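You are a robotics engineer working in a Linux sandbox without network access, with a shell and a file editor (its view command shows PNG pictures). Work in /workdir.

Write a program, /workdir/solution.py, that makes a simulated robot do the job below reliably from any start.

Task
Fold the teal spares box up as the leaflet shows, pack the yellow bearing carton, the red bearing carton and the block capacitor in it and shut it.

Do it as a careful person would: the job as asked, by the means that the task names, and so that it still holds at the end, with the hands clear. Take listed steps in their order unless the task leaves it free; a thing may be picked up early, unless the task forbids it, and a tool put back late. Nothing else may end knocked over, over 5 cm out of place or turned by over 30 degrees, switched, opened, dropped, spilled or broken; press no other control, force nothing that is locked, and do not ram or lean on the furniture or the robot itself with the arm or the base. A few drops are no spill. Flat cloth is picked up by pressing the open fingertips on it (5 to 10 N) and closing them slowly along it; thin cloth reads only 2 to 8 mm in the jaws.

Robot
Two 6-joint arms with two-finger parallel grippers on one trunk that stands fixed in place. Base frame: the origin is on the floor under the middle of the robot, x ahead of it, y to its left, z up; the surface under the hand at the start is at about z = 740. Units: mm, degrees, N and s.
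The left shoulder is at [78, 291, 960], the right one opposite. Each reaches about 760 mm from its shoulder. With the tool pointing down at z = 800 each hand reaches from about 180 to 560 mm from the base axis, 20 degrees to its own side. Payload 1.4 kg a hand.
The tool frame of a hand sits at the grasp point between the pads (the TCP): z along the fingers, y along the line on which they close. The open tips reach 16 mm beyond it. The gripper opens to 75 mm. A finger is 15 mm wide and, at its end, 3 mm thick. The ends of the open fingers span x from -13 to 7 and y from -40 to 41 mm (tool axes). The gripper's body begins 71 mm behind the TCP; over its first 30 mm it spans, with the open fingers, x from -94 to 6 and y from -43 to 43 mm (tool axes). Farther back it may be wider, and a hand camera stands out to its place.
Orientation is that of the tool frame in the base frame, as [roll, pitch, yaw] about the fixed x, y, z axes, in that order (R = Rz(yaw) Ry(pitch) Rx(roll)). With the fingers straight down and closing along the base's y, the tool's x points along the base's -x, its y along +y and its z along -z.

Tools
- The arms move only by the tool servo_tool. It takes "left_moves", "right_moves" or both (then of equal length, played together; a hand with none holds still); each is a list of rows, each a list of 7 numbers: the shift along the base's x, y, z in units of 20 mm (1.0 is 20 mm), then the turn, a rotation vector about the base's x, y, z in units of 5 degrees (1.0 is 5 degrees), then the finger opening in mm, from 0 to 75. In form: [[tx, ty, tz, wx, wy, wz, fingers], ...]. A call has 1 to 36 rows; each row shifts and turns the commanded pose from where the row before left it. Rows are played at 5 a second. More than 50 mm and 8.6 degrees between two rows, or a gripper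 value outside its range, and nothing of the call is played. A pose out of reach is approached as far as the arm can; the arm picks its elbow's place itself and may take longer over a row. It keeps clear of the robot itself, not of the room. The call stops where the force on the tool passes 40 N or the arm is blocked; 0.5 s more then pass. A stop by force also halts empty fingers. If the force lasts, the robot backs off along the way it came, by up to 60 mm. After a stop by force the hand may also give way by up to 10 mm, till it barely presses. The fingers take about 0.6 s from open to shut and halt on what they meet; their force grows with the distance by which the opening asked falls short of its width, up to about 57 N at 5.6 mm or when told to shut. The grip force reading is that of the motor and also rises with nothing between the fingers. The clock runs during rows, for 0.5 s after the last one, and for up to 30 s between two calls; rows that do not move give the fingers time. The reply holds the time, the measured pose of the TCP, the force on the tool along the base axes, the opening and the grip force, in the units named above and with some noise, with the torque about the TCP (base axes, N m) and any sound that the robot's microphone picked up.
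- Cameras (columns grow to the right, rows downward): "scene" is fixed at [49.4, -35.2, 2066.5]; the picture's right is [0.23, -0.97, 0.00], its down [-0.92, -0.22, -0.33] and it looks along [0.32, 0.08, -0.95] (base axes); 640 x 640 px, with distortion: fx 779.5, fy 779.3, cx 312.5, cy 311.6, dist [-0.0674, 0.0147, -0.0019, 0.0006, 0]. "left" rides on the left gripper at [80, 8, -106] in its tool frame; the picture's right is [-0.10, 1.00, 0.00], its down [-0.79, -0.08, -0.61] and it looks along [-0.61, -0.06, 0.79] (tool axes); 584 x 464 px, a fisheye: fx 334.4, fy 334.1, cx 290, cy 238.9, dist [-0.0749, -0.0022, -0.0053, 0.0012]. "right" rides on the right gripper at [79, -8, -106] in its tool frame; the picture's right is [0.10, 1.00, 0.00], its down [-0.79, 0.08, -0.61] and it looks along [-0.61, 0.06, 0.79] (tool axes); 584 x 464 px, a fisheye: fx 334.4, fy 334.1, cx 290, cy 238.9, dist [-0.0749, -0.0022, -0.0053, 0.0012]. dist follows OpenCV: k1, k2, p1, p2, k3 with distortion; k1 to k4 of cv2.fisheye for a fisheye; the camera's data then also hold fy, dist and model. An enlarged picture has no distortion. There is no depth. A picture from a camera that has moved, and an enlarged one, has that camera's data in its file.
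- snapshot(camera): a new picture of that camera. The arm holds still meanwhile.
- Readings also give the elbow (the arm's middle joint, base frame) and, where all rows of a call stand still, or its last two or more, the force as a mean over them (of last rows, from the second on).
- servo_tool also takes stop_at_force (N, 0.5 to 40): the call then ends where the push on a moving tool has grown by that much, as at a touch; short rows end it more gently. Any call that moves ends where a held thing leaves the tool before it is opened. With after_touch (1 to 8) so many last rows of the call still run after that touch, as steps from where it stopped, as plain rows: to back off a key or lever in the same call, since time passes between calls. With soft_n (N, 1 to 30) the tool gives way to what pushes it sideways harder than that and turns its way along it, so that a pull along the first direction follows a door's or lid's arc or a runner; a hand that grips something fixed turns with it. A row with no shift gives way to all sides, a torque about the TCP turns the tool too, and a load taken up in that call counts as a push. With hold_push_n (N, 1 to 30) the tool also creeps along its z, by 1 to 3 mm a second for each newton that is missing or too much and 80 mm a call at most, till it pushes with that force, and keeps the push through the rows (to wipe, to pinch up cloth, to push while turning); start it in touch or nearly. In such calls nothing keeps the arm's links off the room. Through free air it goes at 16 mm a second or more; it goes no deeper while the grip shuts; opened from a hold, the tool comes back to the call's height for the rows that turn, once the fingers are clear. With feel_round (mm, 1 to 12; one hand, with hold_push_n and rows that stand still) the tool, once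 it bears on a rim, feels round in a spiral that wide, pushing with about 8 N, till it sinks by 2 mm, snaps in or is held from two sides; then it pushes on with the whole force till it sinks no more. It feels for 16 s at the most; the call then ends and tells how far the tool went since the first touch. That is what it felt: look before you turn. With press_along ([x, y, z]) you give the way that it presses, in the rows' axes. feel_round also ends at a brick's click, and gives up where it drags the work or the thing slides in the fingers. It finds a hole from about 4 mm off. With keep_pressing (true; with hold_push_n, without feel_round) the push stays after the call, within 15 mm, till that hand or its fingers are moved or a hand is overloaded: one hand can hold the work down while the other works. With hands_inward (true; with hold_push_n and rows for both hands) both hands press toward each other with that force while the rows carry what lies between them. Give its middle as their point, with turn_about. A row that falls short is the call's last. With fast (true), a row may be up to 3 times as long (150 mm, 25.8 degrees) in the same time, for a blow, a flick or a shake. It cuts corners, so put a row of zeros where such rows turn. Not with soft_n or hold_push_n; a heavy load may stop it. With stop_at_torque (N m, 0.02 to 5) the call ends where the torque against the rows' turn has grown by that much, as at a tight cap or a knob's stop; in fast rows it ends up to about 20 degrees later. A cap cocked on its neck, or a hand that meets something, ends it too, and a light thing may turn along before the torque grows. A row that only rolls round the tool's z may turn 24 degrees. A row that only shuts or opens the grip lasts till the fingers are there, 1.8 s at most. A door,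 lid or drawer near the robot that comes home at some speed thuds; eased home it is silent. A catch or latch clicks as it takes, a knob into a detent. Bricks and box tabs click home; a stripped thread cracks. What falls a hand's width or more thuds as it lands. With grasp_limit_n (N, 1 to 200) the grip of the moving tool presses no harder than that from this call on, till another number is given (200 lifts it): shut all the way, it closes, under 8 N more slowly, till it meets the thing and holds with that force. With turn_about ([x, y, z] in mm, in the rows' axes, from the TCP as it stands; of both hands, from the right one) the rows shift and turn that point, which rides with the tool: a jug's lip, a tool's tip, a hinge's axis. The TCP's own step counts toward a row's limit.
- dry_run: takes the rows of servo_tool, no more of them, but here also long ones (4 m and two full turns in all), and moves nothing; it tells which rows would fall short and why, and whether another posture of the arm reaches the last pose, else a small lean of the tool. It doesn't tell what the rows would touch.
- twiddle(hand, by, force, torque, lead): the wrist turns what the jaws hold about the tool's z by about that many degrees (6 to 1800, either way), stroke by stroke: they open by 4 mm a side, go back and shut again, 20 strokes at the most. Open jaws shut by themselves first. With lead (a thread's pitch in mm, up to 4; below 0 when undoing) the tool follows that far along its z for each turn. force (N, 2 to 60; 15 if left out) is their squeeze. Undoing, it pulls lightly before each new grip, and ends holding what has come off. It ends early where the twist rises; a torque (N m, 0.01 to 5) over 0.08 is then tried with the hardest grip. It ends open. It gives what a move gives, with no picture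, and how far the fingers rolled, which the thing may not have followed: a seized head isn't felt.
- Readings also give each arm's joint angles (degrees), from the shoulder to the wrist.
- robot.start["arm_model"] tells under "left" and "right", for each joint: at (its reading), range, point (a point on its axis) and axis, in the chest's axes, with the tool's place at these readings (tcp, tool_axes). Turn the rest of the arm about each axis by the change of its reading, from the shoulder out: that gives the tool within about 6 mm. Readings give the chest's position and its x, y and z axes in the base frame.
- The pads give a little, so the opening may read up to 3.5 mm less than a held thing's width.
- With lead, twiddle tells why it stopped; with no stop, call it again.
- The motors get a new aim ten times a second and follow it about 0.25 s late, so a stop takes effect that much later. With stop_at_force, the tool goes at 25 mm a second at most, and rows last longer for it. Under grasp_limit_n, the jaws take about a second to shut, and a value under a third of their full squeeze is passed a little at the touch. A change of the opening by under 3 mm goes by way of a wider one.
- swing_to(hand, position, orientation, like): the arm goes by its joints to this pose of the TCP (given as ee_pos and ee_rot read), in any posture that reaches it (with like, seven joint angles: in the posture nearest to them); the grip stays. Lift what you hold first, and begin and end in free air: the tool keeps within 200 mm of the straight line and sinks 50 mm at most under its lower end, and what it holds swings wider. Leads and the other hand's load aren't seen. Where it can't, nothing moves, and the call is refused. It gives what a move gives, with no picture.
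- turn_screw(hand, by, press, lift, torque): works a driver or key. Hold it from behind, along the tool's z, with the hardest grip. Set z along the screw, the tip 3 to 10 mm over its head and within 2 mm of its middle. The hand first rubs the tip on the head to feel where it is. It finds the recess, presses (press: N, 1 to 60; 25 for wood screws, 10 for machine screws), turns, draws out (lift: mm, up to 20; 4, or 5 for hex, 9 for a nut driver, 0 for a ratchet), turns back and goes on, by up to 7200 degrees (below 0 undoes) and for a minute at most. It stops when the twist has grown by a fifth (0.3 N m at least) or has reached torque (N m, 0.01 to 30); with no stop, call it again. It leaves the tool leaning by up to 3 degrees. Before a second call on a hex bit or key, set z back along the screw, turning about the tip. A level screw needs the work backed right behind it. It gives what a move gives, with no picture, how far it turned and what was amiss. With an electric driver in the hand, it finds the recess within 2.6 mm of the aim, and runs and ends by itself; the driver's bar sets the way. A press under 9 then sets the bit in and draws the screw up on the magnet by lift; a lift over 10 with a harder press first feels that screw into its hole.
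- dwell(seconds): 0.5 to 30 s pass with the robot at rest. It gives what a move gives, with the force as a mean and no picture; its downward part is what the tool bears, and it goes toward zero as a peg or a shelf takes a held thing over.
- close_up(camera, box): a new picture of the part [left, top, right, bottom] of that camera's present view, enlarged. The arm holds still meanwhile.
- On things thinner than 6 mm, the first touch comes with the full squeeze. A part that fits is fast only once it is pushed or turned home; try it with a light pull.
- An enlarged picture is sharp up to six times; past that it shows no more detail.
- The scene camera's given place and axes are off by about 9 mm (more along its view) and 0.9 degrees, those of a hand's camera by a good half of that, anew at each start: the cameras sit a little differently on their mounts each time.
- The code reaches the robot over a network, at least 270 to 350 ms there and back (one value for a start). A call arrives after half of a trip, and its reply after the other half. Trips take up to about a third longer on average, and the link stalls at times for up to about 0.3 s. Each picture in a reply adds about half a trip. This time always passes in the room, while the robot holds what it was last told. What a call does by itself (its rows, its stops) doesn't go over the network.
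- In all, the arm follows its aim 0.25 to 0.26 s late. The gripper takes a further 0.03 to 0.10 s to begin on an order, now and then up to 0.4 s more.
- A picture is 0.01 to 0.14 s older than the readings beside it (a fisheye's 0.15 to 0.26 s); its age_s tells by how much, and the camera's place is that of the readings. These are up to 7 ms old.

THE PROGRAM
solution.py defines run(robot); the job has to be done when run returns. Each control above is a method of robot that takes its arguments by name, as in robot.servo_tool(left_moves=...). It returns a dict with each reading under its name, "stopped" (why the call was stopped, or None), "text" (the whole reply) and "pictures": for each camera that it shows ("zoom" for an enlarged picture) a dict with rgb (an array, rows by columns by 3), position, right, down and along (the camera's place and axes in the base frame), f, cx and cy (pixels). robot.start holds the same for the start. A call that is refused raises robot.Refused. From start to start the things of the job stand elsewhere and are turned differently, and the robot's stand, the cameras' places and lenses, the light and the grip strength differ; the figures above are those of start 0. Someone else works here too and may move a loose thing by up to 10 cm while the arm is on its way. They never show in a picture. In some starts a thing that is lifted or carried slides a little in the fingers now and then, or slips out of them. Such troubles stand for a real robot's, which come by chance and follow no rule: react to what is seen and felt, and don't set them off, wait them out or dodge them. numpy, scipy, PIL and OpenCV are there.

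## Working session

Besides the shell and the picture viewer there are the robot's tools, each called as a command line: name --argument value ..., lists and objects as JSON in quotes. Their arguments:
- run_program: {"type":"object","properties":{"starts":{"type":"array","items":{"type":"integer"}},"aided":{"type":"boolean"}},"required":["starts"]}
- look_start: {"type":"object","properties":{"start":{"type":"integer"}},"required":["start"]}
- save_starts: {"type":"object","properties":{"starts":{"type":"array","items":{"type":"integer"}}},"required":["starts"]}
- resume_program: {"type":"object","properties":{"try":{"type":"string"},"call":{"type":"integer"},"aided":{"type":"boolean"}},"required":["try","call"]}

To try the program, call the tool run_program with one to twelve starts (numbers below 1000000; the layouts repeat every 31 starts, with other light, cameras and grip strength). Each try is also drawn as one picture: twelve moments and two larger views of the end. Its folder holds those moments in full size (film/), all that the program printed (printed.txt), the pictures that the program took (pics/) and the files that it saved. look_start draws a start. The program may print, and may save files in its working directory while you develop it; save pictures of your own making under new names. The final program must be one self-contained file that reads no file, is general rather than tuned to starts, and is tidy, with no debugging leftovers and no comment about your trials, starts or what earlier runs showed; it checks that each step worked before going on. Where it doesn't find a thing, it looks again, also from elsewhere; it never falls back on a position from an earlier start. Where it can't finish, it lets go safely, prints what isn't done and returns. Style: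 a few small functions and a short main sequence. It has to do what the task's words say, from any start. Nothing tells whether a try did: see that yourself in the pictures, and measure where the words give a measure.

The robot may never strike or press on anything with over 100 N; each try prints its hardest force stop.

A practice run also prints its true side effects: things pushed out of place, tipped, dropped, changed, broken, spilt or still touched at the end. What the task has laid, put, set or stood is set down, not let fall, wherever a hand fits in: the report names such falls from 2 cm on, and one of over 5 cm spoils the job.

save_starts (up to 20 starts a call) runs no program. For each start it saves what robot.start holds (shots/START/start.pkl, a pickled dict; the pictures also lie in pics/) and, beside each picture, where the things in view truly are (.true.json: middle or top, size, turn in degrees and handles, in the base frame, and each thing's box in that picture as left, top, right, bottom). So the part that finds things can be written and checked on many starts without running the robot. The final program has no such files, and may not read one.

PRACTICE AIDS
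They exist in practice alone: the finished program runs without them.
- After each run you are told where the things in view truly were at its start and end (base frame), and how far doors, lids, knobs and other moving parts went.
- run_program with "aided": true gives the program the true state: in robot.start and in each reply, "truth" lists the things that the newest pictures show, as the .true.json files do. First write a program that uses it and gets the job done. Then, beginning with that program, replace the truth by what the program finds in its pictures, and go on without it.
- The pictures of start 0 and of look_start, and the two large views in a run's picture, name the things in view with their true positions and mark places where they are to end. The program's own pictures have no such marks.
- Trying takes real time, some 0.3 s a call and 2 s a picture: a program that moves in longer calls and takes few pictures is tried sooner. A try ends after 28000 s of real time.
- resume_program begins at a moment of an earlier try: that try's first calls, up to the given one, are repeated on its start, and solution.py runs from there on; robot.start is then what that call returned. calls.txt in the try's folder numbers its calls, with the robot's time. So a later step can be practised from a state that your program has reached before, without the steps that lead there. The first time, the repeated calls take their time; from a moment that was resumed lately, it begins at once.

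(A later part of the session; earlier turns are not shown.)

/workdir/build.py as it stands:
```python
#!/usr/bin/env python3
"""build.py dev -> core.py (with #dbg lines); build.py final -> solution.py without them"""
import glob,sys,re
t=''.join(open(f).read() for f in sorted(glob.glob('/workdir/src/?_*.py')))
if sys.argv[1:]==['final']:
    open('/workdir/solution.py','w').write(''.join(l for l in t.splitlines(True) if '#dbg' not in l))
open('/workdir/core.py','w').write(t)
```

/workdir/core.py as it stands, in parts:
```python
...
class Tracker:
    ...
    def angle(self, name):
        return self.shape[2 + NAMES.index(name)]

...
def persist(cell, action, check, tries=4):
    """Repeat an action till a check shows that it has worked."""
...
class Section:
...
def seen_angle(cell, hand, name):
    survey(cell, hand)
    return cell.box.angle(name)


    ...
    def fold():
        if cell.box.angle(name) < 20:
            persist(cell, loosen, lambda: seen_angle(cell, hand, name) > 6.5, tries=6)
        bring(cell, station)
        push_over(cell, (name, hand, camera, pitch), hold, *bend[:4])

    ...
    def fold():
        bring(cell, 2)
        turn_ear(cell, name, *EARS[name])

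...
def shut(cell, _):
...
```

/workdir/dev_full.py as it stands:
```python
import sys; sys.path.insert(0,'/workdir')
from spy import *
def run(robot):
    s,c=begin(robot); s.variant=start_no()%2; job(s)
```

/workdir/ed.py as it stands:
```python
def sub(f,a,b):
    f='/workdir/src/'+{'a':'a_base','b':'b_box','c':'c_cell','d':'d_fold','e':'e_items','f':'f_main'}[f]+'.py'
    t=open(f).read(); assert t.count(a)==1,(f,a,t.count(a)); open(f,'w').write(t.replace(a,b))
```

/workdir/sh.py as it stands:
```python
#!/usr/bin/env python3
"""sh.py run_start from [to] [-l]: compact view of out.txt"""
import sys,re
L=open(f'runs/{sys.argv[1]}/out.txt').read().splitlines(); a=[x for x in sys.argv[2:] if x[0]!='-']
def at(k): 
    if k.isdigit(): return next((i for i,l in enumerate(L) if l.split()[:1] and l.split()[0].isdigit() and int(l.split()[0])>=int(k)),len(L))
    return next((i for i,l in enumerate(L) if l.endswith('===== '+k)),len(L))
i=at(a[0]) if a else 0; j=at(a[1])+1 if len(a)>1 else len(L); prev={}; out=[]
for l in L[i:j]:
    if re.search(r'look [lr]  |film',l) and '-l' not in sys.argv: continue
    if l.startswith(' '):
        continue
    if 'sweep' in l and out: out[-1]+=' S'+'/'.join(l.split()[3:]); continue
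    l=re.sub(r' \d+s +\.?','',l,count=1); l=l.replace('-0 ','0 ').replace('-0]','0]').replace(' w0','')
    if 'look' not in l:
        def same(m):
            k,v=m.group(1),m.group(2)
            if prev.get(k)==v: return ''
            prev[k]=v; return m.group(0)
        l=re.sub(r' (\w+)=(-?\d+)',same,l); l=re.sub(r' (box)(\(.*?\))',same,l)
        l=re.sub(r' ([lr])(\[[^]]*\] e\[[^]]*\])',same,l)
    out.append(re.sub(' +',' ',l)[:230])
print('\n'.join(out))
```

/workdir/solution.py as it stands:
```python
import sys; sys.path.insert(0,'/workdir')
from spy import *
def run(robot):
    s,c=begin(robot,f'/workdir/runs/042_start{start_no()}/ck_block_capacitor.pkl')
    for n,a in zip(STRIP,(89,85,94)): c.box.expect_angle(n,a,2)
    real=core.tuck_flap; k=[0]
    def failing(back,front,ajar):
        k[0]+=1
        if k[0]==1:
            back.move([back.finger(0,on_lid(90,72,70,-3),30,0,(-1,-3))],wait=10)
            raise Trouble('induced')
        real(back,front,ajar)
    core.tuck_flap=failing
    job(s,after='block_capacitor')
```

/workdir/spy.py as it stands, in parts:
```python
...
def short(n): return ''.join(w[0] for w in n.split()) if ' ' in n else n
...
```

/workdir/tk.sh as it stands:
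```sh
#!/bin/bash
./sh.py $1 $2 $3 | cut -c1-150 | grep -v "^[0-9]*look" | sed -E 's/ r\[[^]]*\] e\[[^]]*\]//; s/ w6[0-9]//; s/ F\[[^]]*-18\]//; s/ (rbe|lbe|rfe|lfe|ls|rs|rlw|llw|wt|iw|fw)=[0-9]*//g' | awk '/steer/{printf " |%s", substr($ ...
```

resume_program --try "042_start147" --call 358 --aided true

```text
start 147: the program ran to its end; ended at 1340 s after 161 calls; force stops 0; side effects: none; picture: runs/050_start147/film.png
truly, at the start (base frame, mm): teal spares box middle [467.0, -171.0, 741.0], turned -85.0 degrees; bearing carton middle [292.0, 84.0, 748.0], turned -123.0 degrees; teal spares box inside top [469.0, -171.0, 743.0], turned -85.0 degrees; bearing carton middle [400.0, 79.0, 748.0], turned -147.0 degrees; block capacitor middle [462.0, -390.0, 750.0], turned 5.0 degrees; teal spares box inner wall middle [317.0, -184.0, 741.0], turned to 0.0 degrees (shut 90.0, open 0.0); teal spares box wall top middle [344.0, -182.0, 741.0], turned to -0.0 degrees (shut 90.0, open 0.0); teal spares box front wall middle [372.0, -179.0, 741.0], turned to -0.0 degrees (shut 90.0, open 0.0); teal spares box right front ear middle [379.0, -280.0, 741.0], turned to -0.0 degrees (shut 90.0, open 0.0); teal spares box left front ear middle [361.0, -79.0, 741.0], turned to -0.0 degrees (shut 90.0, open 0.0); teal spares box right side middle [476.0, -271.0, 741.0], turned to -0.0 degrees (shut 90.0, open 0.0); teal spares box left side middle [458.0, -70.0, 741.0], turned to -0.0 degrees (shut 90.0, open 0.0); teal spares box back wall middle [562.0, -162.0, 741.0], turned to -0.0 degrees (shut 90.0, open 0.0); teal spares box right back ear middle [571.0, -262.0, 741.0], turned to 0.0 degrees (shut 90.0, open 0.0); teal spares box left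 back ear middle [553.0, -62.0, 741.0], turned to 0.0 degrees (shut 90.0, open 0.0); teal spares box lid middle [653.0, -154.0, 741.0], turned to 0.0 degrees (shut 90.0, open 0.0)
truly, at the end (base frame, mm): teal spares box middle [361.0, 129.0, 741.0], turned -179.0 degrees; block capacitor middle [363.0, 81.0, 753.0], turned -177.0 degrees; teal spares box wall top middle [360.0, 198.0, 790.0], turned to 87.2 degrees (shut 90.0, open 0.0); teal spares box front wall middle [360.0, 201.0, 766.0], turned to 89.4 degrees (shut 90.0, open 0.0); teal spares box inner wall middle [360.0, 194.0, 766.0], turned to 91.9 degrees (shut 90.0, open 0.0); teal spares box right side middle [284.0, 128.0, 766.0], turned to 89.0 degrees (shut 90.0, open 0.0); teal spares box left side middle [438.0, 130.0, 766.0], turned to 89.0 degrees (shut 90.0, open 0.0); teal spares box lid flap middle [362.0, 47.0, 921.0], turned to 54.5 degrees (shut 90.0, open 0.0); teal spares box right lid wing middle [291.0, 45.0, 846.0], turned to 93.8 degrees (shut 90.0, open 0.0); teal spares box left lid wing middle [432.0, 47.0, 846.0], turned to 95.4 degrees (shut 90.0, open 0.0); teal spares box lid middle [362.0, 28.0, 844.0], turned to 44.1 degrees (shut 90.0, open 0.0); teal spares box right back ear middle [312.0, 60.0, 766.0], turned to 89.0 degrees (shut 90.0, open 0.0); teal spares box left back ear middle [412.0, 61.0, 766.0], turned to 88.9 degrees (shut 90.0, open 0.0); teal spares box back wall middle [362.0, 42.0, 759.0], turned to 48.1 degrees (shut 90.0, open 0.0); box leaflet middle [667.0, 217.0, 873.0], turned -90.0 degrees
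truly, parts that move: teal spares box inner wall turns from 90 (shut) to 0 (open) degrees: 0 at the start, 0 to 92.3 on the way, 91.9 at the end; teal spares box wall top turns from 90 (shut) to 0 (open) degrees: -0 at the start, -0 to 88.4 on the way, 87.2 at the end; teal spares box front wall turns from 90 (shut) to 0 (open) degrees: -0 at the start, -0 to 90.5 on the way, 89.4 at the end; teal spares box right front ear turns from 90 (shut) to 0 (open) degrees: -0 at the start, -0 to 89.6 on the way, 89.6 at the end; teal spares box left front ear turns from 90 (shut) to 0 (open) degrees: -0 at the start, -0 to -0 on the way, -0 at the end; teal spares box right side turns from 90 (shut) to 0 (open) degrees: -0 at the start, -0 to 89.4 on the way, 89 at the end; teal spares box left side turns from 90 (shut) to 0 (open) degrees: -0 at the start, -0 to 89.8 on the way, 89 at the end; teal spares box back wall turns from 90 (shut) to 0 (open) degrees: -0 at the start, -0 to 90.5 on the way, 48.1 at the end
```

```bash
cd /workdir; ./tk.sh 050_start147 382 460 | cut -c1-200
```

```text
382 F[-1 0 -3] box(362,89,0,-86,t0) lid=80 bw=90 lf=54 
382TROUBLE induced (273, 1.0, [26, 26, 27])
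384 l[-188 -3 84] e[-2 -2 -1] w39 w12 lf=50 lid=46 
385 l[-163 -3 33] e[-1 -3 0] w75 w75 bw=51 
387AGAIN
388 
389 l[-100 -2 73] e[0 -2 0] 
391 l[-77 -2 11] e[-1 -2 0] 
392 l[-79 -1 6] e[-3 -1 3] 
394 l[-77 -2 5] e[-1 -2 3] 
395 F[-1 0 0] l[-76 -2 6] e[-1 -2 3] lid=47 bw=61  S14/16/1.0
396 F[-2 0 -1] l[-76 -2 5] e[-1 -2 3] box(362,90,0,-86,t0) lid=50 bw=79  S30/33/0.9
397 F[-3 0 -1] l[-76 -2 6] e[-1 -2 3] lid=63 bw=90  S46/46/0.8
398 F[-1 0 -2] box(361,90,0,-87,t0) lid=67 
399 l[-77 -7 12] e[-1 -5 0] box(361,89,0,-87,t0) 
400 l[-182 -3 73] e[-1 -2 0] 
401 l[-73 -1 142] e[-1 -1 -1] lid=68 bw=89 
403 l[-60 -3 106] e[-5 -3 -3] F[0 0 -1] 
404 lid=66 bw=88 
405 lid=67 
407 
408 box(361,90,0,-87,t0) bw=87 
409 l[-35 -3 81] e[-1 -3 -3] F[2 0 -2] box(361,89,0,-87,t0) bw=85 lf=69 lid=76 
410 l[-30 -2 78] e[0 -2 -3] F[3 0 -3] box(362,89,0,-87,t0) bw=86 lf=68 lid=81  | [-0.1 0.0 3.4] [0.0 0.0 0.0] 71.1 89.8
411 l[-30 -3 79] e[0 -2 -6] F[3 0 -3]  | [-0.0 0.0 2.8] [-0.1 0.0 2.7] 70.8 89.5
412 l[-30 -3 82] e[0 -2 -5] F[3 0 -3] lid=80  | [0.0 0.0 -0.2] [-0.1 0.0 5.0] 68.8 89.1
414 l[-60 -3 107] e[-3 -3 -2] F[0 0 -1] lf=55 lid=67 
415 l[-36 -3 80] e[-2 -3 -3] F[2 0 -2] lf=70 lid=74 
416 l[-29 -2 79] e[1 -2 -3] F[3 0 -3] lid=80  | [-1.3 -0.0 2.8] [0.0 0.0 0.0] 70.3 92.3
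417 l[-30 -2 79] e[2 -2 -4] F[3 0 -3]  | [-0.7 0.0 2.2] [-1.0 -0.0 2.3] 70.1 91.0
418 l[-30 -2 81] e[2 -2 -5] F[3 0 -3] lf=68  | [-0.5 -0.0 0.7] [-1.5 -0.0 4.0] 69.2 90.5
420 l[-60 -4 108] e[-3 -4 -1] F[0 0 -1] lf=55 lid=67 
421 l[-36 -2 80] e[-2 -2 -4] F[2 0 -2] lf=71 lid=74 
422 l[-29 -1 79] e[2 -1 -2] F[3 0 -3] lf=70 lid=80  | [-2.0 0.0 2.5] [0.0 0.0 0.0] 69.8 93.9
423 l[-29 -1 80] e[3 -1 -4] F[3 0 -3] lf=69  | [-1.4 0.0 2.0] [-1.6 0.0 2.0] 69.6 92.6
424 l[-30 -1 81] e[3 -1 -4] F[3 0 -3] lf=65 lid=79  | [-0.6 -0.0 0.0] [-2.7 0.0 3.6] 68.6 90.9
426 l[-60 -4 108] e[-2 -4 -2] F[0 0 -1] lf=55 lid=67 
426TROUBLE the flap would not go inside (141, 1.1, [32, 86, 78, 90])
428 l[-61 -5 108] e[-1 -1 0] w74 w12 box(361,111,0,-87,t0) lf=54 lid=64 bw=83 
429 l[-162 -3 34] e[-1 -3 1] w74 w75 bw=48 lid=44 
431AGAIN
432 
433 l[-100 -2 73] e[0 -2 0] 
435 l[-73 -3 49] e[3 -3 37] box(362,96,0,-85,t0) 
436 l[-84 5 3] e[-7 5 0] box(362,95,0,-85,t0) 
438 l[-84 6 3] e[-8 5 1] 
439 F[-1 0 0] l[-84 6 3] e[-8 5 0] lid=45 bw=64  S15/16/1.0
440 F[-2 0 -1] box(362,106,0,-86,t0) lid=50 bw=73  S30/34/1.0
441 F[-3 0 -1] lid=56 bw=88  S44/44/0.8
442 F[-1 0 -2] box(362,106,0,-87,t0) lid=62 bw=89 
443 l[-86 3 12] e[-1 -2 0] box(362,105,0,-87,t0) 
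444 l[-182 0 73] e[0 -2 0] lid=63 
445 l[-73 0 144] e[0 0 1] bw=88 
447 l[-57 -3 107] e[-3 -3 -1] F[0 0 -1] 
448 
449 bw=87 lid=64 
451 
452 
453 l[-32 -5 82] e[-2 -3 -2] F[2 0 -2] box(362,104,0,-87,t0) bw=85 lf=72 lid=74 
454 l[-28 -4 79] e[-2 -2 -2] F[3 0 -3] box(362,103,0,-87,t0) bw=86 lf=74 lid=78  | [1.5 -0.0 2.2] [0.0 0.0 0.0] 70.9 85.8
455 l[-28 -4 80] e[-2 -2 -3] F[3 0 -3]  | [1.3 0.0 1.7] [1.2 -0.0 1.7] 70.5 86.2
456 l[-27 -4 82] e[-3 -2 -2] F[3 0 -3] lf=75 lid=77  | [0.7 -0.0 -0.8] [2.2 -0.0 3.1] 68.8 87.3
458 l[-56 -3 106] e[-2 -3 -1] F[0 0 -1] bw=85 lf=55 lid=66 
459 l[-35 -2 82] e[-1 -2 -2] F[2 0 -2] lf=72 lid=74 
460 l[-32 -2 79] e[-1 -2 -3] F[3 0 -3] bw=86 lid=78 
```

```bash
cd /workdir; for d in runs/042_start*; do n=$(basename $d); a=$(grep -n "===== right_wing" $d/out.txt | cut -d: -f1); b=$(grep -n "===== flap" $d/out.txt | cut -d: -f1); [ -n "$b" ] && echo $n max $(sed -n "${a},${b}p" $d/out.txt | grep -o " lf=[0-9]*" | tr -d ' lf=' | sort -n | tail -1) last $(sed -n "${a},${b}p" $d/out.txt | grep -o " lf=[0-9]*" | tail -1) seen $(sed -n "${a},${b}p" $d/out.txt | grep look | grep -o " flap=[0-9]*" | tail -1) later $(sed -n "${b},\$p" $d/out.txt | grep look | grep -o " flap=[0-9]*" | head -8| tr -d ' flap=' | tr '\n' ' ') true $(sed -n "${b},\$p" $d/out.txt | grep -o " lf=[0-9]*" | head -3); done
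```

```text
042_start136 max 110 last lf=58 seen flap=59 later 58 58 58 58 59 58 58 87 true lf=58 lf=58 lf=58
042_start137 max 114 last lf=62 seen flap=62 later 61 61 61 61 61 61 61 61 true lf=62 lf=62 lf=62
042_start138 max 113 last lf=58 seen flap=58 later 58 58 58 58 58 57 57 57 true lf=58 lf=58 lf=58
042_start140 max 112 last lf=58 seen flap=58 later 58 57 57 57 57 57 57 57 true lf=58 lf=58 lf=58
042_start141 max 110 last lf=59 seen flap=59 later 59 58 58 58 59 58 58 58 true lf=59 lf=59 lf=59
042_start143 max 109 last lf=55 seen flap=55 later 55 55 55 55 56 54 54 87 true lf=55 lf=55 lf=55
042_start144 max 113 last lf=60 seen flap=60 later 60 60 60 60 60 59 59 59 true lf=60 lf=60 lf=60
042_start145 max 112 last lf=60 seen flap=60 later 60 60 60 60 60 59 59 87 true lf=60 lf=60 lf=60
042_start146 max 116 last lf=62 seen flap=62 later 62 62 62 62 62 61 61 61 true lf=62 lf=62 lf=62
042_start147 max 116 last lf=62 seen flap=62 later 62 62 62 62 62 62 61 61 true lf=62 lf=62 lf=62
```

```bash
cd /workdir; python3 - <<'EOF'
from ed import sub
sub('f','''# How far a panel is bent, for how many seconds and with what force, the angle that it should keep and the least that will do.
Bend = namedtuple("Bend", "goal seconds force rest least")
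SIDE, WING, FLAP = Bend(147, 16, 13, 87, 83), Bend(170, 0, 6, 96, 89), Bend(104, 0, 4.5, 60, 52)
''','''# How far a panel is bent, for how many seconds and with what force, the angle that it should keep, the least that will do,
# and how much farther it is bent if it falls short. The flap has to stay springy, as its friction keeps the lid shut.
Bend = namedtuple("Bend", "goal seconds force rest least more")
SIDE, WING, FLAP = Bend(147, 16, 13, 87, 83, 0), Bend(170, 0, 6, 96, 89, 0), Bend(105, 0, 4.5, 60, 58, 4)
''')
sub('f','''FLAPS[name]

    def loosen''','''FLAPS[name]
    goal = bend.goal

    def loosen''')
sub('f','''    def fold():
        if cell.box.angle(name) < 20:
            persist(cell, loosen, lambda: seen_angle(cell, hand, name) > 6.5, tries=6)
''','''    def fold():
        nonlocal goal
        if cell.box.angle(name) < 20:
            persist(cell, loosen, lambda: seen_angle(cell, hand, name) > 6.5, tries=6)
        elif cell.box.angle(name) > bend.least - 12:
            goal += bend.more
''')
sub('f',"hold, *bend[:4])","hold, goal, bend.seconds, bend.force, bend.rest)")
sub('f',"> bend.least)\n","> bend.least, tries=5)\n")
EOF
./build.py; cp dev_full.py solution.py
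```

```text
(no output)
```

run_program --starts '[148,149,150,151,152,153,154,155,156,157,158,159]' --aided true

```text
start 148: the program ran to its end; ended at 1034 s after 436 calls; force stops 0; side effects: none; picture: runs/051_start148/film.png
truly, at the start (base frame, mm): teal spares box middle [338.0, 85.0, 741.0], turned -98.0 degrees; bearing carton middle [390.0, 415.0, 748.0], turned 99.0 degrees; teal spares box inside top [339.0, 84.0, 743.0], turned -98.0 degrees; bearing carton middle [352.0, 239.0, 748.0], turned 27.0 degrees; block capacitor middle [492.0, -229.0, 750.0], turned -54.0 degrees; teal spares box right front ear middle [227.0, -1.0, 741.0], turned to -0.0 degrees (shut 90.0, open 0.0); teal spares box right side middle [324.0, -15.0, 741.0], turned to -0.0 degrees (shut 90.0, open 0.0); teal spares box front wall middle [243.0, 98.0, 741.0], turned to -0.0 degrees (shut 90.0, open 0.0); teal spares box wall top middle [216.0, 102.0, 741.0], turned to -0.0 degrees (shut 90.0, open 0.0); teal spares box inner wall middle [189.0, 105.0, 741.0], turned to 0.0 degrees (shut 90.0, open 0.0); teal spares box right back ear middle [418.0, -28.0, 741.0], turned to 0.0 degrees (shut 90.0, open 0.0); teal spares box left side middle [351.0, 184.0, 741.0], turned to -0.0 degrees (shut 90.0, open 0.0); teal spares box left front ear middle [255.0, 198.0, 741.0], turned to -0.0 degrees (shut 90.0, open 0.0); teal spares box back wall middle [432.0, 72.0, 741.0], turned to -0.0 degrees (shut 90.0, open 0.0); teal spares box left back ear middle [446.0, 171.0, 741.0], turned to 0.0 degrees (shut 90.0, open 0.0); teal spares box right lid wing middle [513.0, -31.0, 741.0], turned to 0.0 degrees (shut 90.0, open 0.0)
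truly, at the end (base frame, mm): teal spares box middle [358.0, 78.0, 741.0], turned -179.0 degrees; teal spares box inside top [358.0, 76.0, 743.0], turned -179.0 degrees; bearing carton middle [391.0, 97.0, 751.0], turned 94.0 degrees; teal spares box wall top middle [356.0, 146.0, 790.0], turned to 85.6 degrees (shut 90.0, open 0.0); teal spares box front wall middle [356.0, 150.0, 766.0], turned to 89.4 degrees (shut 90.0, open 0.0); teal spares box inner wall middle [356.0, 142.0, 766.0], turned to 93.5 degrees (shut 90.0, open 0.0); teal spares box left front ear middle [404.0, 147.0, 766.0], turned to 89.6 degrees (shut 90.0, open 0.0); teal spares box lid middle [358.0, 71.0, 789.0], turned to 93.0 degrees (shut 90.0, open 0.0); teal spares box right lid wing middle [287.0, 72.0, 771.0], turned to 93.1 degrees (shut 90.0, open 0.0); teal spares box right side middle [281.0, 76.0, 766.0], turned to 89.4 degrees (shut 90.0, open 0.0); teal spares box left lid wing middle [429.0, 75.0, 771.0], turned to 93.5 degrees (shut 90.0, open 0.0); teal spares box left side middle [435.0, 79.0, 766.0], turned to 89.3 degrees (shut 90.0, open 0.0); teal spares box right back ear middle [309.0, 8.0, 766.0], turned to 89.4 degrees (shut 90.0, open 0.0); teal spares box back wall middle [359.0, 5.0, 766.0], turned to 87.4 degrees (shut 90.0, open 0.0); teal spares box left back ear middle [409.0, 10.0, 766.0], turned to 89.4 degrees (shut 90.0, open 0.0); box leaflet middle [694.0, 341.0, 873.0], turned -91.0 degrees
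truly, parts that move: teal spares box right front ear turns from 90 (shut) to 0 (open) degrees: -0 at the start, -18 to 155.7 on the way, 89.6 at the end; teal spares box right side turns from 90 (shut) to 0 (open) degrees: -0 at the start, -0.1 to 142.5 on the way, 89.4 at the end; teal spares box front wall turns from 90 (shut) to 0 (open) degrees: -0 at the start, -0.9 to 90.6 on the way, 89.4 at the end; teal spares box wall top turns from 90 (shut) to 0 (open) degrees: -0 at the start, -0.2 to 97.7 on the way, 85.6 at the end; teal spares box inner wall turns from 90 (shut) to 0 (open) degrees: 0 at the start, 0 to 110.6 on the way, 93.5 at the end; teal spares box right back ear turns from 90 (shut) to 0 (open) degrees: 0 at the start, -16.1 to 155.5 on the way, 89.4 at the end; teal spares box left side turns from 90 (shut) to 0 (open) degrees: -0 at the start, -0 to 146 on the way, 89.3 at the end; teal spares box left front ear turns from 90 (shut) to 0 (open) degrees: -0 at the start, -27.5 to 151.3 on the way, 89.6 at the end

start 149: the program ran to its end; ended at 2720 s after 974 calls; force stops 0; side effects: none; picture: runs/051_start149/film.png
truly, at the start (base frame, mm): teal spares box middle [415.0, 31.0, 741.0], turned -110.0 degrees; bearing carton middle [606.0, 188.0, 748.0], turned 129.0 degrees; teal spares box inside top [417.0, 30.0, 743.0], turned -110.0 degrees; bearing carton middle [510.0, 224.0, 748.0], turned -103.0 degrees; block capacitor middle [733.0, -196.0, 750.0], turned 12.0 degrees; teal spares box right front ear middle [289.0, -30.0, 741.0], turned to -0.0 degrees (shut 90.0, open 0.0); teal spares box right side middle [381.0, -64.0, 741.0], turned to -0.0 degrees (shut 90.0, open 0.0); teal spares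 box right back ear middle [470.0, -96.0, 741.0], turned to 0.0 degrees (shut 90.0, open 0.0); teal spares box front wall middle [325.0, 64.0, 741.0], turned to -0.0 degrees (shut 90.0, open 0.0); teal spares box wall top middle [300.0, 73.0, 741.0], turned to -0.0 degrees (shut 90.0, open 0.0); teal spares box left front ear middle [358.0, 159.0, 741.0], turned to -0.0 degrees (shut 90.0, open 0.0); teal spares box inner wall middle [274.0, 82.0, 741.0], turned to -0.0 degrees (shut 90.0, open 0.0); teal spares box back wall middle [505.0, -2.0, 741.0], turned to -0.0 degrees (shut 90.0, open 0.0); teal spares box left side middle [450.0, 125.0, 741.0], turned to -0.0 degrees (shut 90.0, open 0.0); teal spares box right lid wing middle [562.0, -119.0, 741.0], turned to 0.0 degrees (shut 90.0, open 0.0); teal spares box lid middle [590.0, -33.0, 741.0], turned to -0.0 degrees (shut 90.0, open 0.0)
truly, at the end (base frame, mm): teal spares box middle [415.0, 31.0, 741.0], turned -110.0 degrees; bearing carton middle [523.0, 315.0, 748.0], turned 96.0 degrees; teal spares box inside top [417.0, 30.0, 743.0], turned -110.0 degrees; bearing carton middle [510.0, 224.0, 748.0], turned -103.0 degrees; block capacitor middle [733.0, -196.0, 750.0], turned 12.0 degrees; teal spares box left front ear middle [358.0, 159.0, 741.0], turned to -0.0 degrees (shut 90.0, open 0.0); teal spares box inner wall middle [274.0, 82.0, 741.0], turned to -0.0 degrees (shut 90.0, open 0.0); teal spares box left side middle [450.0, 125.0, 741.0], turned to -0.0 degrees (shut 90.0, open 0.0); teal spares box wall top middle [300.0, 73.0, 741.0], turned to -0.0 degrees (shut 90.0, open 0.0); teal spares box front wall middle [325.0, 64.0, 741.0], turned to -0.0 degrees (shut 90.0, open 0.0);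 teal spares box right side middle [381.0, -64.0, 741.0], turned to -0.0 degrees (shut 90.0, open 0.0); teal spares box right back ear middle [470.0, -96.0, 741.0], turned to 0.0 degrees (shut 90.0, open 0.0); teal spares box right front ear middle [289.0, -30.0, 741.0], turned to -0.0 degrees (shut 90.0, open 0.0); teal spares box left back ear middle [539.0, 92.0, 741.0], turned to 0.0 degrees (shut 90.0, open 0.0); teal spares box right lid wing middle [562.0, -119.0, 741.0], turned to 0.0 degrees (shut 90.0, open 0.0); teal spares box back wall middle [505.0, -2.0, 741.0], turned to -0.0 degrees (shut 90.0, open 0.0)
truly, parts that move: teal spares box right front ear turns from 90 (shut) to 0 (open) degrees: -0 at the start, -0 to -0 on the way, -0 at the end; teal spares box right side turns from 90 (shut) to 0 (open) degrees: -0 at the start, -0 to -0 on the way, -0 at the end; teal spares box right back ear turns from 90 (shut) to 0 (open) degrees: 0 at the start, 0 to 0 on the way, 0 at the end; teal spares box front wall turns from 90 (shut) to 0 (open) degrees: -0 at the start, -0 to -0 on the way, -0 at the end; teal spares box wall top turns from 90 (shut) to 0 (open) degrees: -0 at the start, -0 to -0 on the way, -0 at the end; teal spares box left front ear turns from 90 (shut) to 0 (open) degrees: -0 at the start, -0 to -0 on the way, -0 at the end; teal spares box inner wall turns from 90 (shut) to 0 (open) degrees: -0 at the start, -0 to -0 on the way, -0 at the end; teal spares box back wall turns from 90 (shut) to 0 (open) degrees: -0 at the start, -0 to -0 on the way, -0 at the end

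start 150: the program ran to its end; ended at 1015 s after 429 calls; force stops 0; side effects: none; picture: runs/051_start150/film.png
truly, at the start (base frame, mm): teal spares box middle [324.0, -62.0, 741.0], turned -88.0 degrees; bearing carton middle [445.0, 252.0, 748.0], turned 147.0 degrees; teal spares box inside top [326.0, -62.0, 743.0], turned -88.0 degrees; bearing carton middle [433.0, 146.0, 748.0], turned 50.0 degrees; block capacitor middle [558.0, -224.0, 750.0], turned 92.0 degrees; teal spares box right side middle [328.0, -163.0, 741.0], turned to -0.0 degrees (shut 90.0, open 0.0); teal spares box right front ear middle [231.0, -166.0, 741.0], turned to -0.0 degrees (shut 90.0, open 0.0); teal spares box front wall middle [229.0, -66.0, 741.0], turned to -0.0 degrees (shut 90.0, open 0.0); teal spares box wall top middle [201.0, -67.0, 741.0], turned to -0.0 degrees (shut 90.0, open 0.0); teal spares box right back ear middle [424.0, -158.0, 741.0], turned to 0.0 degrees (shut 90.0, open 0.0); teal spares box inner wall middle [174.0, -68.0, 741.0], turned to 0.0 degrees (shut 90.0, open 0.0); teal spares box back wall middle [420.0, -58.0, 741.0], turned to -0.0 degrees (shut 90.0, open 0.0); teal spares box left side middle [320.0, 39.0, 741.0], turned to -0.0 degrees (shut 90.0, open 0.0); teal spares box left front ear middle [223.0, 34.0, 741.0], turned to -0.0 degrees (shut 90.0, open 0.0); teal spares box left back ear middle [415.0, 42.0, 741.0], turned to 0.0 degrees (shut 90.0, open 0.0); teal spares box right lid wing middle [517.0, -144.0, 741.0], turned to 0.0 degrees (shut 90.0, open 0.0)
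truly, at the end (base frame, mm): teal spares box middle [354.0, 79.0, 741.0], turned -176.0 degrees; bearing carton middle [319.0, 95.0, 751.0], turned -175.0 degrees; teal spares box inside top [354.0, 77.0, 743.0], turned -176.0 degrees; bearing carton middle [378.0, 100.0, 751.0], turned 95.0 degrees; teal spares box wall top middle [349.0, 147.0, 790.0], turned to 82.7 degrees (shut 90.0, open 0.0); teal spares box front wall middle [349.0, 150.0, 766.0], turned to 89.4 degrees (shut 90.0, open 0.0); teal spares box inner wall middle [350.0, 143.0, 767.0], turned to 96.4 degrees (shut 90.0, open 0.0); teal spares box left front ear middle [397.0, 150.0, 766.0], turned to 89.6 degrees (shut 90.0, open 0.0); teal spares box lid middle [355.0, 72.0, 787.0], turned to 94.2 degrees (shut 90.0, open 0.0); teal spares box left lid wing middle [425.0, 79.0, 769.0], turned to 94.8 degrees (shut 90.0, open 0.0); teal spares box left side middle [431.0, 84.0, 766.0], turned to 89.5 degrees (shut 90.0, open 0.0); teal spares box right side middle [278.0, 73.0, 766.0], turned to 89.5 degrees (shut 90.0, open 0.0); teal spares box right lid wing middle [284.0, 69.0, 769.0], turned to 93.8 degrees (shut 90.0, open 0.0); teal spares box back wall middle [360.0, 6.0, 766.0], turned to 87.5 degrees (shut 90.0, open 0.0); teal spares box left back ear middle [409.0, 14.0, 766.0], turned to 89.4 degrees (shut 90.0, open 0.0); teal spares box right back ear middle [310.0, 7.0, 766.0], turned to 89.5 degrees (shut 90.0, open 0.0)
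truly, parts that move: teal spares box right side turns from 90 (shut) to 0 (open) degrees: -0 at the start, -0 to 143.2 on the way, 89.5 at the end; teal spares box right front ear turns from 90 (shut) to 0 (open) degrees: -0 at the start, -19.9 to 155.2 on the way, 89.6 at the end; teal spares box front wall turns from 90 (shut) to 0 (open) degrees: -0 at the start, -1.2 to 90.7 on the way, 89.4 at the end; teal spares box wall top turns from 90 (shut) to 0 (open) degrees: -0 at the start, -0.2 to 97.6 on the way, 82.7 at the end; teal spares box right back ear turns from 90 (shut) to 0 (open) degrees: 0 at the start, -17.8 to 155.5 on the way, 89.5 at the end; teal spares box inner wall turns from 90 (shut) to 0 (open) degrees: 0 at the start, 0 to 111.4 on the way, 96.4 at the end; teal spares box back wall turns from 90 (shut) to 0 (open) degrees: -0 at the start, -1.5 to 90.5 on the way, 87.5 at the end; teal spares box left side turns from 90 (shut) to 0 (open) degrees: -0 at the start, -0.1 to 144.6 on the way, 89.5 at the end

start 151: the program ran to its end; ended at 993 s after 413 calls; force stops 0; side effects: none; picture: runs/051_start151/film.png
truly, at the start (base frame, mm): teal spares box middle [382.0, -102.0, 741.0], turned 172.0 degrees; bearing carton middle [483.0, 325.0, 748.0], turned 52.0 degrees; teal spares box inside top [381.0, -104.0, 743.0], turned 172.0 degrees; bearing carton middle [498.0, 165.0, 748.0], turned -72.0 degrees; block capacitor middle [584.0, -357.0, 750.0], turned -26.0 degrees; teal spares box back wall middle [368.0, -197.0, 741.0], turned to -0.0 degrees (shut 90.0, open 0.0); teal spares box right front ear middle [296.0, 8.0, 741.0], turned to -0.0 degrees (shut 90.0, open 0.0); teal spares box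 inner wall middle [403.0, 46.0, 741.0], turned to 0.0 degrees (shut 90.0, open 0.0); teal spares box right back ear middle [269.0, -182.0, 741.0], turned to 0.0 degrees (shut 90.0, open 0.0); teal spares box wall top middle [399.0, 20.0, 741.0], turned to -0.0 degrees (shut 90.0, open 0.0); teal spares box right side middle [282.0, -88.0, 741.0], turned to -0.0 degrees (shut 90.0, open 0.0); teal spares box front wall middle [395.0, -7.0, 741.0], turned to -0.0 degrees (shut 90.0, open 0.0); teal spares box left back ear middle [468.0, -211.0, 741.0], turned to 0.0 degrees (shut 90.0, open 0.0); teal spares box lid middle [355.0, -287.0, 741.0], turned to 0.0 degrees (shut 90.0, open 0.0); teal spares box left side middle [481.0, -116.0, 741.0], turned to -0.0 degrees (shut 90.0, open 0.0); teal spares box right lid wing middle [266.0, -277.0, 741.0], turned to 0.0 degrees (shut 90.0, open 0.0)
truly, at the end (base frame, mm): teal spares box middle [359.0, 75.0, 741.0], turned -176.0 degrees; teal spares box inside top [359.0, 73.0, 743.0], turned -176.0 degrees; bearing carton middle [388.0, 92.0, 751.0], turned -86.0 degrees; teal spares box wall top middle [354.0, 143.0, 790.0], turned to 82.9 degrees (shut 90.0, open 0.0); teal spares box front wall middle [354.0, 146.0, 766.0], turned to 89.4 degrees (shut 90.0, open 0.0); teal spares box inner wall middle [354.0, 139.0, 767.0], turned to 96.2 degrees (shut 90.0, open 0.0); teal spares box right front ear middle [307.0, 140.0, 766.0], turned to 89.6 degrees (shut 90.0, open 0.0); teal spares box left front ear middle [401.0, 146.0, 766.0], turned to 89.6 degrees (shut 90.0, open 0.0); teal spares box lid middle [359.0, 68.0, 787.0], turned to 94.6 degrees (shut 90.0, open 0.0); teal spares box right side middle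 [282.0, 70.0, 766.0], turned to 89.6 degrees (shut 90.0, open 0.0); teal spares box right lid wing middle [288.0, 65.0, 769.0], turned to 93.0 degrees (shut 90.0, open 0.0); teal spares box left side middle [435.0, 80.0, 766.0], turned to 89.6 degrees (shut 90.0, open 0.0); teal spares box right back ear middle [313.0, 3.0, 766.0], turned to 89.5 degrees (shut 90.0, open 0.0); teal spares box back wall middle [363.0, 2.0, 766.0], turned to 87.5 degrees (shut 90.0, open 0.0); box leaflet middle [689.0, 237.0, 873.0], turned -91.0 degrees
truly, parts that move: teal spares box back wall turns from 90 (shut) to 0 (open) degrees: -0 at the start, -2.1 to 90.5 on the way, 87.5 at the end; teal spares box right front ear turns from 90 (shut) to 0 (open) degrees: -0 at the start, -14.1 to 154.9 on the way, 89.6 at the end; teal spares box inner wall turns from 90 (shut) to 0 (open) degrees: 0 at the start, 0 to 110.7 on the way, 96.2 at the end; teal spares box right back ear turns from 90 (shut) to 0 (open) degrees: 0 at the start, -12.3 to 155.7 on the way, 89.5 at the end; teal spares box wall top turns from 90 (shut) to 0 (open) degrees: -0 at the start, -0.2 to 97.6 on the way, 82.9 at the end; teal spares box right side turns from 90 (shut) to 0 (open) degrees: -0 at the start, -0 to 141.3 on the way, 89.6 at the end; teal spares box front wall turns from 90 (shut) to 0 (open) degrees: -0 at the start, -2 to 90.7 on the way, 89.4 at the end; teal spares box left back ear turns from 90 (shut) to 0 (open) degrees: 0 at the start, -22.6 to 155.4 on the way, 89.5 at the end

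start 152: the program ran to its end; ended at 1114 s after 479 calls; force stops 0; side effects: none; picture: runs/051_start152/film.png
truly, at the start (base frame, mm): teal spares box middle [424.0, -132.0, 741.0], turned -16.0 degrees; bearing carton middle [466.0, 344.0, 748.0], turned 117.0 degrees; teal spares box inside top [425.0, -131.0, 743.0], turned -16.0 degrees; bearing carton middle [370.0, 194.0, 748.0], turned 135.0 degrees; block capacitor middle [573.0, -312.0, 750.0], turned 177.0 degrees; teal spares box left lid wing middle [390.0, 74.0, 741.0], turned to 0.0 degrees (shut 90.0, open 0.0); teal spares box left front ear middle [301.0, -198.0, 741.0], turned to -0.0 degrees (shut 90.0, open 0.0); teal spares box left side middle [328.0, -104.0, 741.0], turned to -0.0 degrees (shut 90.0, open 0.0); teal spares box left back ear middle [354.0, -13.0, 741.0], turned to 0.0 degrees (shut 90.0, open 0.0); teal spares box front wall middle [398.0, -224.0, 741.0], turned to -0.0 degrees (shut 90.0, open 0.0); teal spares box wall top middle [390.0, -251.0, 741.0], turned to -0.0 degrees (shut 90.0, open 0.0); teal spares box inner wall middle [383.0, -277.0, 741.0], turned to 0.0 degrees (shut 90.0, open 0.0); teal spares box lid middle [476.0, 47.0, 741.0], turned to 0.0 degrees (shut 90.0, open 0.0); teal spares box lid flap middle [500.0, 129.0, 741.0], turned to 0.0 degrees (shut 90.0, open 0.0); teal spares box back wall middle [451.0, -40.0, 741.0], turned to -0.0 degrees (shut 90.0, open 0.0); teal spares box right front ear middle [494.0, -254.0, 741.0], turned to -0.0 degrees (shut 90.0, open 0.0)
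truly, at the end (base frame, mm): teal spares box middle [342.0, 90.0, 741.0], turned -172.0 degrees; teal spares box wall top middle [333.0, 157.0, 790.0], turned to 81.2 degrees (shut 90.0, open 0.0); teal spares box front wall middle [332.0, 161.0, 766.0], turned to 89.5 degrees (shut 90.0, open 0.0); teal spares box inner wall middle [333.0, 154.0, 767.0], turned to 97.8 degrees (shut 90.0, open 0.0); teal spares box left front ear middle [380.0, 164.0, 766.0], turned to 89.6 degrees (shut 90.0, open 0.0); teal spares box right front ear middle [286.0, 151.0, 766.0], turned to 89.6 degrees (shut 90.0, open 0.0); teal spares box lid middle [343.0, 83.0, 786.0], turned to 95.3 degrees (shut 90.0, open 0.0); teal spares box left side middle [418.0, 100.0, 766.0], turned to 89.8 degrees (shut 90.0, open 0.0); teal spares box right side middle [266.0, 79.0, 766.0], turned to 89.7 degrees (shut 90.0, open 0.0); teal spares box left lid wing middle [413.0, 94.0, 768.0], turned to 93.7 degrees (shut 90.0, open 0.0); teal spares box right lid wing middle [273.0, 75.0, 768.0], turned to 93.4 degrees (shut 90.0, open 0.0); teal spares box back wall middle [352.0, 18.0, 766.0], turned to 87.6 degrees (shut 90.0, open 0.0); teal spares box left back ear middle [401.0, 29.0, 766.0], turned to 89.4 degrees (shut 90.0, open 0.0); teal spares box right back ear middle [303.0, 15.0, 766.0], turned to 89.4 degrees (shut 90.0, open 0.0); box leaflet middle [733.0, 287.0, 873.0], turned -73.0 degrees
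truly, parts that move: teal spares box left lid wing turns from 90 (shut) to 0 (open) degrees: 0 at the start, 0 to 172 on the way, 93.7 at the end; teal spares box left front ear turns from 90 (shut) to 0 (open) degrees: -0 at the start, -24.5 to 153.2 on the way, 89.6 at the end; teal spares box left side turns from 90 (shut) to 0 (open) degrees: -0 at the start, -0.1 to 144.9 on the way, 89.8 at the end; teal spares box left back ear turns from 90 (shut) to 0 (open) degrees: 0 at the start, -24.5 to 155 on the way, 89.4 at the end; teal spares box front wall turns from 90 (shut) to 0 (open) degrees: -0 at the start, -2 to 90.6 on the way, 89.5 at the end; teal spares box wall top turns from 90 (shut) to 0 (open) degrees: -0 at the start, -0.3 to 97.7 on the way, 81.2 at the end; teal spares box inner wall turns from 90 (shut) to 0 (open) degrees: 0 at the start, 0 to 111 on the way, 97.8 at the end; teal spares box lid turns from 90 (shut) to 0 (open) degrees: 0 at the start, -0.3 to 95.3 on the way, 95.3 at the end

start 153: the program ran to its end; ended at 1053 s after 424 calls; force stops 0; side effects: none; picture: runs/051_start153/film.png
truly, at the start (base frame, mm): teal spares box middle [498.0, -47.0, 741.0], turned -142.0 degrees; bearing carton middle [275.0, -6.0, 748.0], turned -45.0 degrees; teal spares box inside top [499.0, -48.0, 743.0], turned -142.0 degrees; bearing carton middle [483.0, 138.0, 748.0], turned 117.0 degrees; block capacitor middle [421.0, -384.0, 750.0], turned -158.0 degrees; teal spares box right front ear middle [359.0, -32.0, 741.0], turned to -0.0 degrees (shut 90.0, open 0.0); teal spares box inner wall middle [405.0, 71.0, 741.0], turned to 0.0 degrees (shut 90.0, open 0.0); teal spares box wall top middle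 [422.0, 50.0, 741.0], turned to -0.0 degrees (shut 90.0, open 0.0); teal spares box front wall middle [439.0, 29.0, 741.0], turned to -0.0 degrees (shut 90.0, open 0.0); teal spares box right side middle [419.0, -109.0, 741.0], turned to -0.0 degrees (shut 90.0, open 0.0); teal spares box left front ear middle [517.0, 92.0, 741.0], turned to -0.0 degrees (shut 90.0, open 0.0); teal spares box right back ear middle [478.0, -184.0, 741.0], turned to 0.0 degrees (shut 90.0, open 0.0); teal spares box left side middle [577.0, 15.0, 741.0], turned to -0.0 degrees (shut 90.0, open 0.0); teal spares box right lid wing middle [544.0, -251.0, 741.0], turned to 0.0 degrees (shut 90.0, open 0.0); teal spares box back wall middle [557.0, -122.0, 741.0], turned to -0.0 degrees (shut 90.0, open 0.0); teal spares box lid middle [613.0, -193.0, 741.0], turned to 0.0 degrees (shut 90.0, open 0.0)
truly, at the end (base frame, mm): teal spares box middle [352.0, 90.0, 741.0], turned -175.0 degrees; bearing carton middle [320.0, 113.0, 751.0], turned -174.0 degrees; teal spares box inside top [352.0, 88.0, 743.0], turned -175.0 degrees; bearing carton middle [380.0, 108.0, 751.0], turned -176.0 degrees; teal spares box wall top middle [346.0, 158.0, 790.0], turned to 87.4 degrees (shut 90.0, open 0.0); teal spares box front wall middle [346.0, 161.0, 766.0], turned to 89.4 degrees (shut 90.0, open 0.0); teal spares box inner wall middle [346.0, 154.0, 766.0], turned to 91.8 degrees (shut 90.0, open 0.0); teal spares box right front ear middle [299.0, 154.0, 766.0], turned to 89.6 degrees (shut 90.0, open 0.0); teal spares box lid middle [353.0, 83.0, 787.0], turned to 94.9 degrees (shut 90.0, open 0.0); teal spares box right side middle [276.0, 83.0, 766.0], turned to 89.7 degrees (shut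 90.0, open 0.0); teal spares box right lid wing middle [282.0, 79.0, 769.0], turned to 94.8 degrees (shut 90.0, open 0.0); teal spares box left side middle [429.0, 96.0, 766.0], turned to 89.7 degrees (shut 90.0, open 0.0); teal spares box left lid wing middle [423.0, 91.0, 768.0], turned to 94.3 degrees (shut 90.0, open 0.0); teal spares box right back ear middle [309.0, 17.0, 766.0], turned to 89.4 degrees (shut 90.0, open 0.0); teal spares box back wall middle [359.0, 17.0, 766.0], turned to 87.5 degrees (shut 90.0, open 0.0); teal spares box left back ear middle [408.0, 26.0, 766.0], turned to 89.4 degrees (shut 90.0, open 0.0)
truly, parts that move: teal spares box right front ear turns from 90 (shut) to 0 (open) degrees: -0 at the start, -20.3 to 156 on the way, 89.6 at the end; teal spares box inner wall turns from 90 (shut) to 0 (open) degrees: 0 at the start, 0 to 109.8 on the way, 91.8 at the end; teal spares box wall top turns from 90 (shut) to 0 (open) degrees: -0 at the start, -0.3 to 97.5 on the way, 87.4 at the end; teal spares box front wall turns from 90 (shut) to 0 (open) degrees: -0 at the start, -3 to 90.6 on the way, 89.4 at the end; teal spares box right side turns from 90 (shut) to 0 (open) degrees: -0 at the start, -0 to 143.3 on the way, 89.7 at the end; teal spares box left front ear turns from 90 (shut) to 0 (open) degrees: -0 at the start, -25.9 to 152.9 on the way, 89.6 at the end; teal spares box right back ear turns from 90 (shut) to 0 (open) degrees: 0 at the start, -19.6 to 155.6 on the way, 89.4 at the end; teal spares box left side turns from 90 (shut) to 0 (open) degrees: -0 at the start, -0 to 145.5 on the way, 89.7 at the end

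start 154: the program ran to its end; ended at 1026 s after 427 calls; force stops 0; side effects: none; picture: runs/051_start154/film.png
truly, at the start (base frame, mm): teal spares box middle [319.0, -86.0, 741.0], turned -103.0 degrees; bearing carton middle [411.0, 148.0, 748.0], turned -113.0 degrees; teal spares box inside top [320.0, -86.0, 743.0], turned -103.0 degrees; bearing carton middle [548.0, 320.0, 748.0], turned 16.0 degrees; block capacitor middle [657.0, -267.0, 750.0], turned 81.0 degrees; teal spares box right side middle [296.0, -184.0, 741.0], turned to -0.0 degrees (shut 90.0, open 0.0); teal spares box right front ear middle [201.0, -162.0, 741.0], turned to -0.0 degrees (shut 90.0, open 0.0); teal spares box right back ear middle [389.0, -206.0, 741.0], turned to 0.0 degrees (shut 90.0, open 0.0); teal spares box front wall middle [225.0, -64.0, 741.0], turned to -0.0 degrees (shut 90.0, open 0.0); teal spares box back wall middle [412.0, -108.0, 741.0], turned to -0.0 degrees (shut 90.0, open 0.0); teal spares box left front ear middle [247.0, 34.0, 741.0], turned to -0.0 degrees (shut 90.0, open 0.0); teal spares box wall top middle [199.0, -58.0, 741.0], turned to -0.0 degrees (shut 90.0, open 0.0); teal spares box left side middle [342.0, 12.0, 741.0], turned to -0.0 degrees (shut 90.0, open 0.0); teal spares box inner wall middle [173.0, -52.0, 741.0], turned to -0.0 degrees (shut 90.0, open 0.0); teal spares box right lid wing middle [483.0, -217.0, 741.0], turned to 0.0 degrees (shut 90.0, open 0.0); teal spares box left back ear middle [434.0, -10.0, 741.0], turned to 0.0 degrees (shut 90.0, open 0.0)
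truly, at the end (base frame, mm): teal spares box middle [356.0, 97.0, 741.0], turned -171.0 degrees; teal spares box inside top [357.0, 95.0, 743.0], turned -171.0 degrees; teal spares box wall top middle [345.0, 165.0, 790.0], turned to 87.0 degrees (shut 90.0, open 0.0); teal spares box front wall middle [344.0, 168.0, 766.0], turned to 89.4 degrees (shut 90.0, open 0.0); teal spares box inner wall middle [346.0, 161.0, 766.0], turned to 92.1 degrees (shut 90.0, open 0.0); teal spares box lid flap middle [346.0, 157.0, 764.0], turned to 84.8 degrees (shut 90.0, open 0.0); teal spares box lid middle [357.0, 90.0, 787.0], turned to 94.9 degrees (shut 90.0, open 0.0); teal spares box left side middle [432.0, 110.0, 766.0], turned to 89.7 degrees (shut 90.0, open 0.0); teal spares box left lid wing middle [426.0, 104.0, 768.0], turned to 95.2 degrees (shut 90.0, open 0.0); teal spares box right side middle [281.0, 85.0, 766.0], turned to 89.7 degrees (shut 90.0, open 0.0); teal spares box right lid wing middle [287.0, 81.0, 768.0], turned to 94.0 degrees (shut 90.0, open 0.0); teal spares box left back ear middle [416.0, 38.0, 766.0], turned to 89.4 degrees (shut 90.0, open 0.0); teal spares box back wall middle [368.0, 25.0, 766.0], turned to 87.5 degrees (shut 90.0, open 0.0); teal spares box right back ear middle [319.0, 21.0, 766.0], turned to 89.4 degrees (shut 90.0, open 0.0); box leaflet middle [755.0, 234.0, 873.0], turned -90.0 degrees
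truly, parts that move: teal spares box right side turns from 90 (shut) to 0 (open) degrees: -0 at the start, -0 to 142.7 on the way, 89.7 at the end; teal spares box right front ear turns from 90 (shut) to 0 (open) degrees: -0 at the start, -18.5 to 155.7 on the way, 89.6 at the end; teal spares box right back ear turns from 90 (shut) to 0 (open) degrees: 0 at the start, -17 to 155.4 on the way, 89.4 at the end; teal spares box front wall turns from 90 (shut) to 0 (open) degrees: -0 at the start, -3.1 to 90.6 on the way, 89.4 at the end; teal spares box back wall turns from 90 (shut) to 0 (open) degrees: -0 at the start, -0.7 to 90.5 on the way, 87.5 at the end; teal spares box left front ear turns from 90 (shut) to 0 (open) degrees: -0 at the start, -24.9 to 152.4 on the way, 89.6 at the end; teal spares box wall top turns from 90 (shut) to 0 (open) degrees: -0 at the start, -0.3 to 97.5 on the way, 87 at the end; teal spares box left side turns from 90 (shut) to 0 (open) degrees: -0 at the start, -0.1 to 145.1 on the way, 89.7 at the end

start 155: the program ran to its end; ended at 1038 s after 437 calls; force stops 0; side effects: none; picture: runs/051_start155/film.png
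truly, at the start (base frame, mm): teal spares box middle [426.0, -35.0, 741.0], turned -70.0 degrees; bearing carton middle [488.0, 198.0, 748.0], turned -161.0 degrees; teal spares box inside top [428.0, -35.0, 743.0], turned -70.0 degrees; bearing carton middle [477.0, 281.0, 748.0], turned 140.0 degrees; block capacitor middle [535.0, -254.0, 750.0], turned 168.0 degrees; teal spares box wall top middle [310.0, -77.0, 741.0], turned to -0.0 degrees (shut 90.0, open 0.0); teal spares box inner wall middle [285.0, -86.0, 741.0], turned to 0.0 degrees (shut 90.0, open 0.0); teal spares box front wall middle [336.0, -68.0, 741.0], turned to -0.0 degrees (shut 90.0, open 0.0); teal spares box right front ear middle [369.0, -163.0, 741.0], turned to -0.0 degrees (shut 90.0, open 0.0); teal spares box left front ear middle [300.0, 26.0, 741.0], turned to -0.0 degrees (shut 90.0, open 0.0); teal spares box right side middle [460.0, -130.0, 741.0], turned to -0.0 degrees (shut 90.0, open 0.0); teal spares box left side middle [392.0, 59.0, 741.0], turned to -0.0 degrees (shut 90.0, open 0.0); teal spares box back wall middle [516.0, -3.0, 741.0], turned to -0.0 degrees (shut 90.0, open 0.0); teal spares box right back ear middle [550.0, -98.0, 741.0], turned to 0.0 degrees (shut 90.0, open 0.0); teal spares box left back ear middle [482.0, 91.0, 741.0], turned to 0.0 degrees (shut 90.0, open 0.0); teal spares box lid middle [601.0, 28.0, 741.0], turned to 0.0 degrees (shut 90.0, open 0.0)
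truly, at the end (base frame, mm): teal spares box middle [360.0, 95.0, 741.0], turned -177.0 degrees; teal spares box inside top [360.0, 93.0, 743.0], turned -177.0 degrees; teal spares box wall top middle [356.0, 164.0, 790.0], turned to 85.1 degrees (shut 90.0, open 0.0); teal spares box front wall middle [356.0, 167.0, 766.0], turned to 89.4 degrees (shut 90.0, open 0.0); teal spares box inner wall middle [357.0, 160.0, 766.0], turned to 94.0 degrees (shut 90.0, open 0.0); teal spares box lid flap middle [357.0, 155.0, 766.0], turned to 85.5 degrees (shut 90.0, open 0.0); teal spares box lid middle [360.0, 88.0, 788.0], turned to 94.1 degrees (shut 90.0, open 0.0); teal spares box right side middle [283.0, 91.0, 766.0], turned to 89.5 degrees (shut 90.0, open 0.0); teal spares box right lid wing middle [289.0, 87.0, 769.0], turned to 92.5 degrees (shut 90.0, open 0.0); teal spares box left lid wing middle [431.0, 94.0, 769.0], turned to 94.2 degrees (shut 90.0, open 0.0); teal spares box left side middle [436.0, 99.0, 766.0], turned to 89.5 degrees (shut 90.0, open 0.0); teal spares box right back ear middle [313.0, 24.0, 766.0], turned to 89.4 degrees (shut 90.0, open 0.0); teal spares box back wall middle [363.0, 23.0, 766.0], turned to 87.5 degrees (shut 90.0, open 0.0); teal spares box left back ear middle [413.0, 29.0, 766.0], turned to 89.4 degrees (shut 90.0, open 0.0); box leaflet middle [712.0, 352.0, 873.0], turned -88.0 degrees
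truly, parts that move: teal spares box wall top turns from 90 (shut) to 0 (open) degrees: -0 at the start, -0.2 to 97.6 on the way, 85.1 at the end; teal spares box inner wall turns from 90 (shut) to 0 (open) degrees: 0 at the start, 0 to 110.6 on the way, 94 at the end; teal spares box front wall turns from 90 (shut) to 0 (open) degrees: -0 at the start, -2.8 to 90.7 on the way, 89.4 at the end; teal spares box right front ear turns from 90 (shut) to 0 (open) degrees: -0 at the start, -17.6 to 155.2 on the way, 89.6 at the end; teal spares box left front ear turns from 90 (shut) to 0 (open) degrees: -0 at the start, -22.4 to 153.8 on the way, 89.6 at the end; teal spares box right side turns from 90 (shut) to 0 (open) degrees: -0 at the start, -0 to 142.4 on the way, 89.5 at the end; teal spares box left side turns from 90 (shut) to 0 (open) degrees: -0 at the start, -0 to 144.2 on the way, 89.5 at the end; teal spares box back wall turns from 90 (shut) to 0 (open) degrees: -0 at the start, -2.1 to 90.5 on the way, 87.5 at the end

start 156: the program ran to its end; ended at 1019 s after 437 calls; force stops 0; side effects: none; picture: runs/051_start156/film.png
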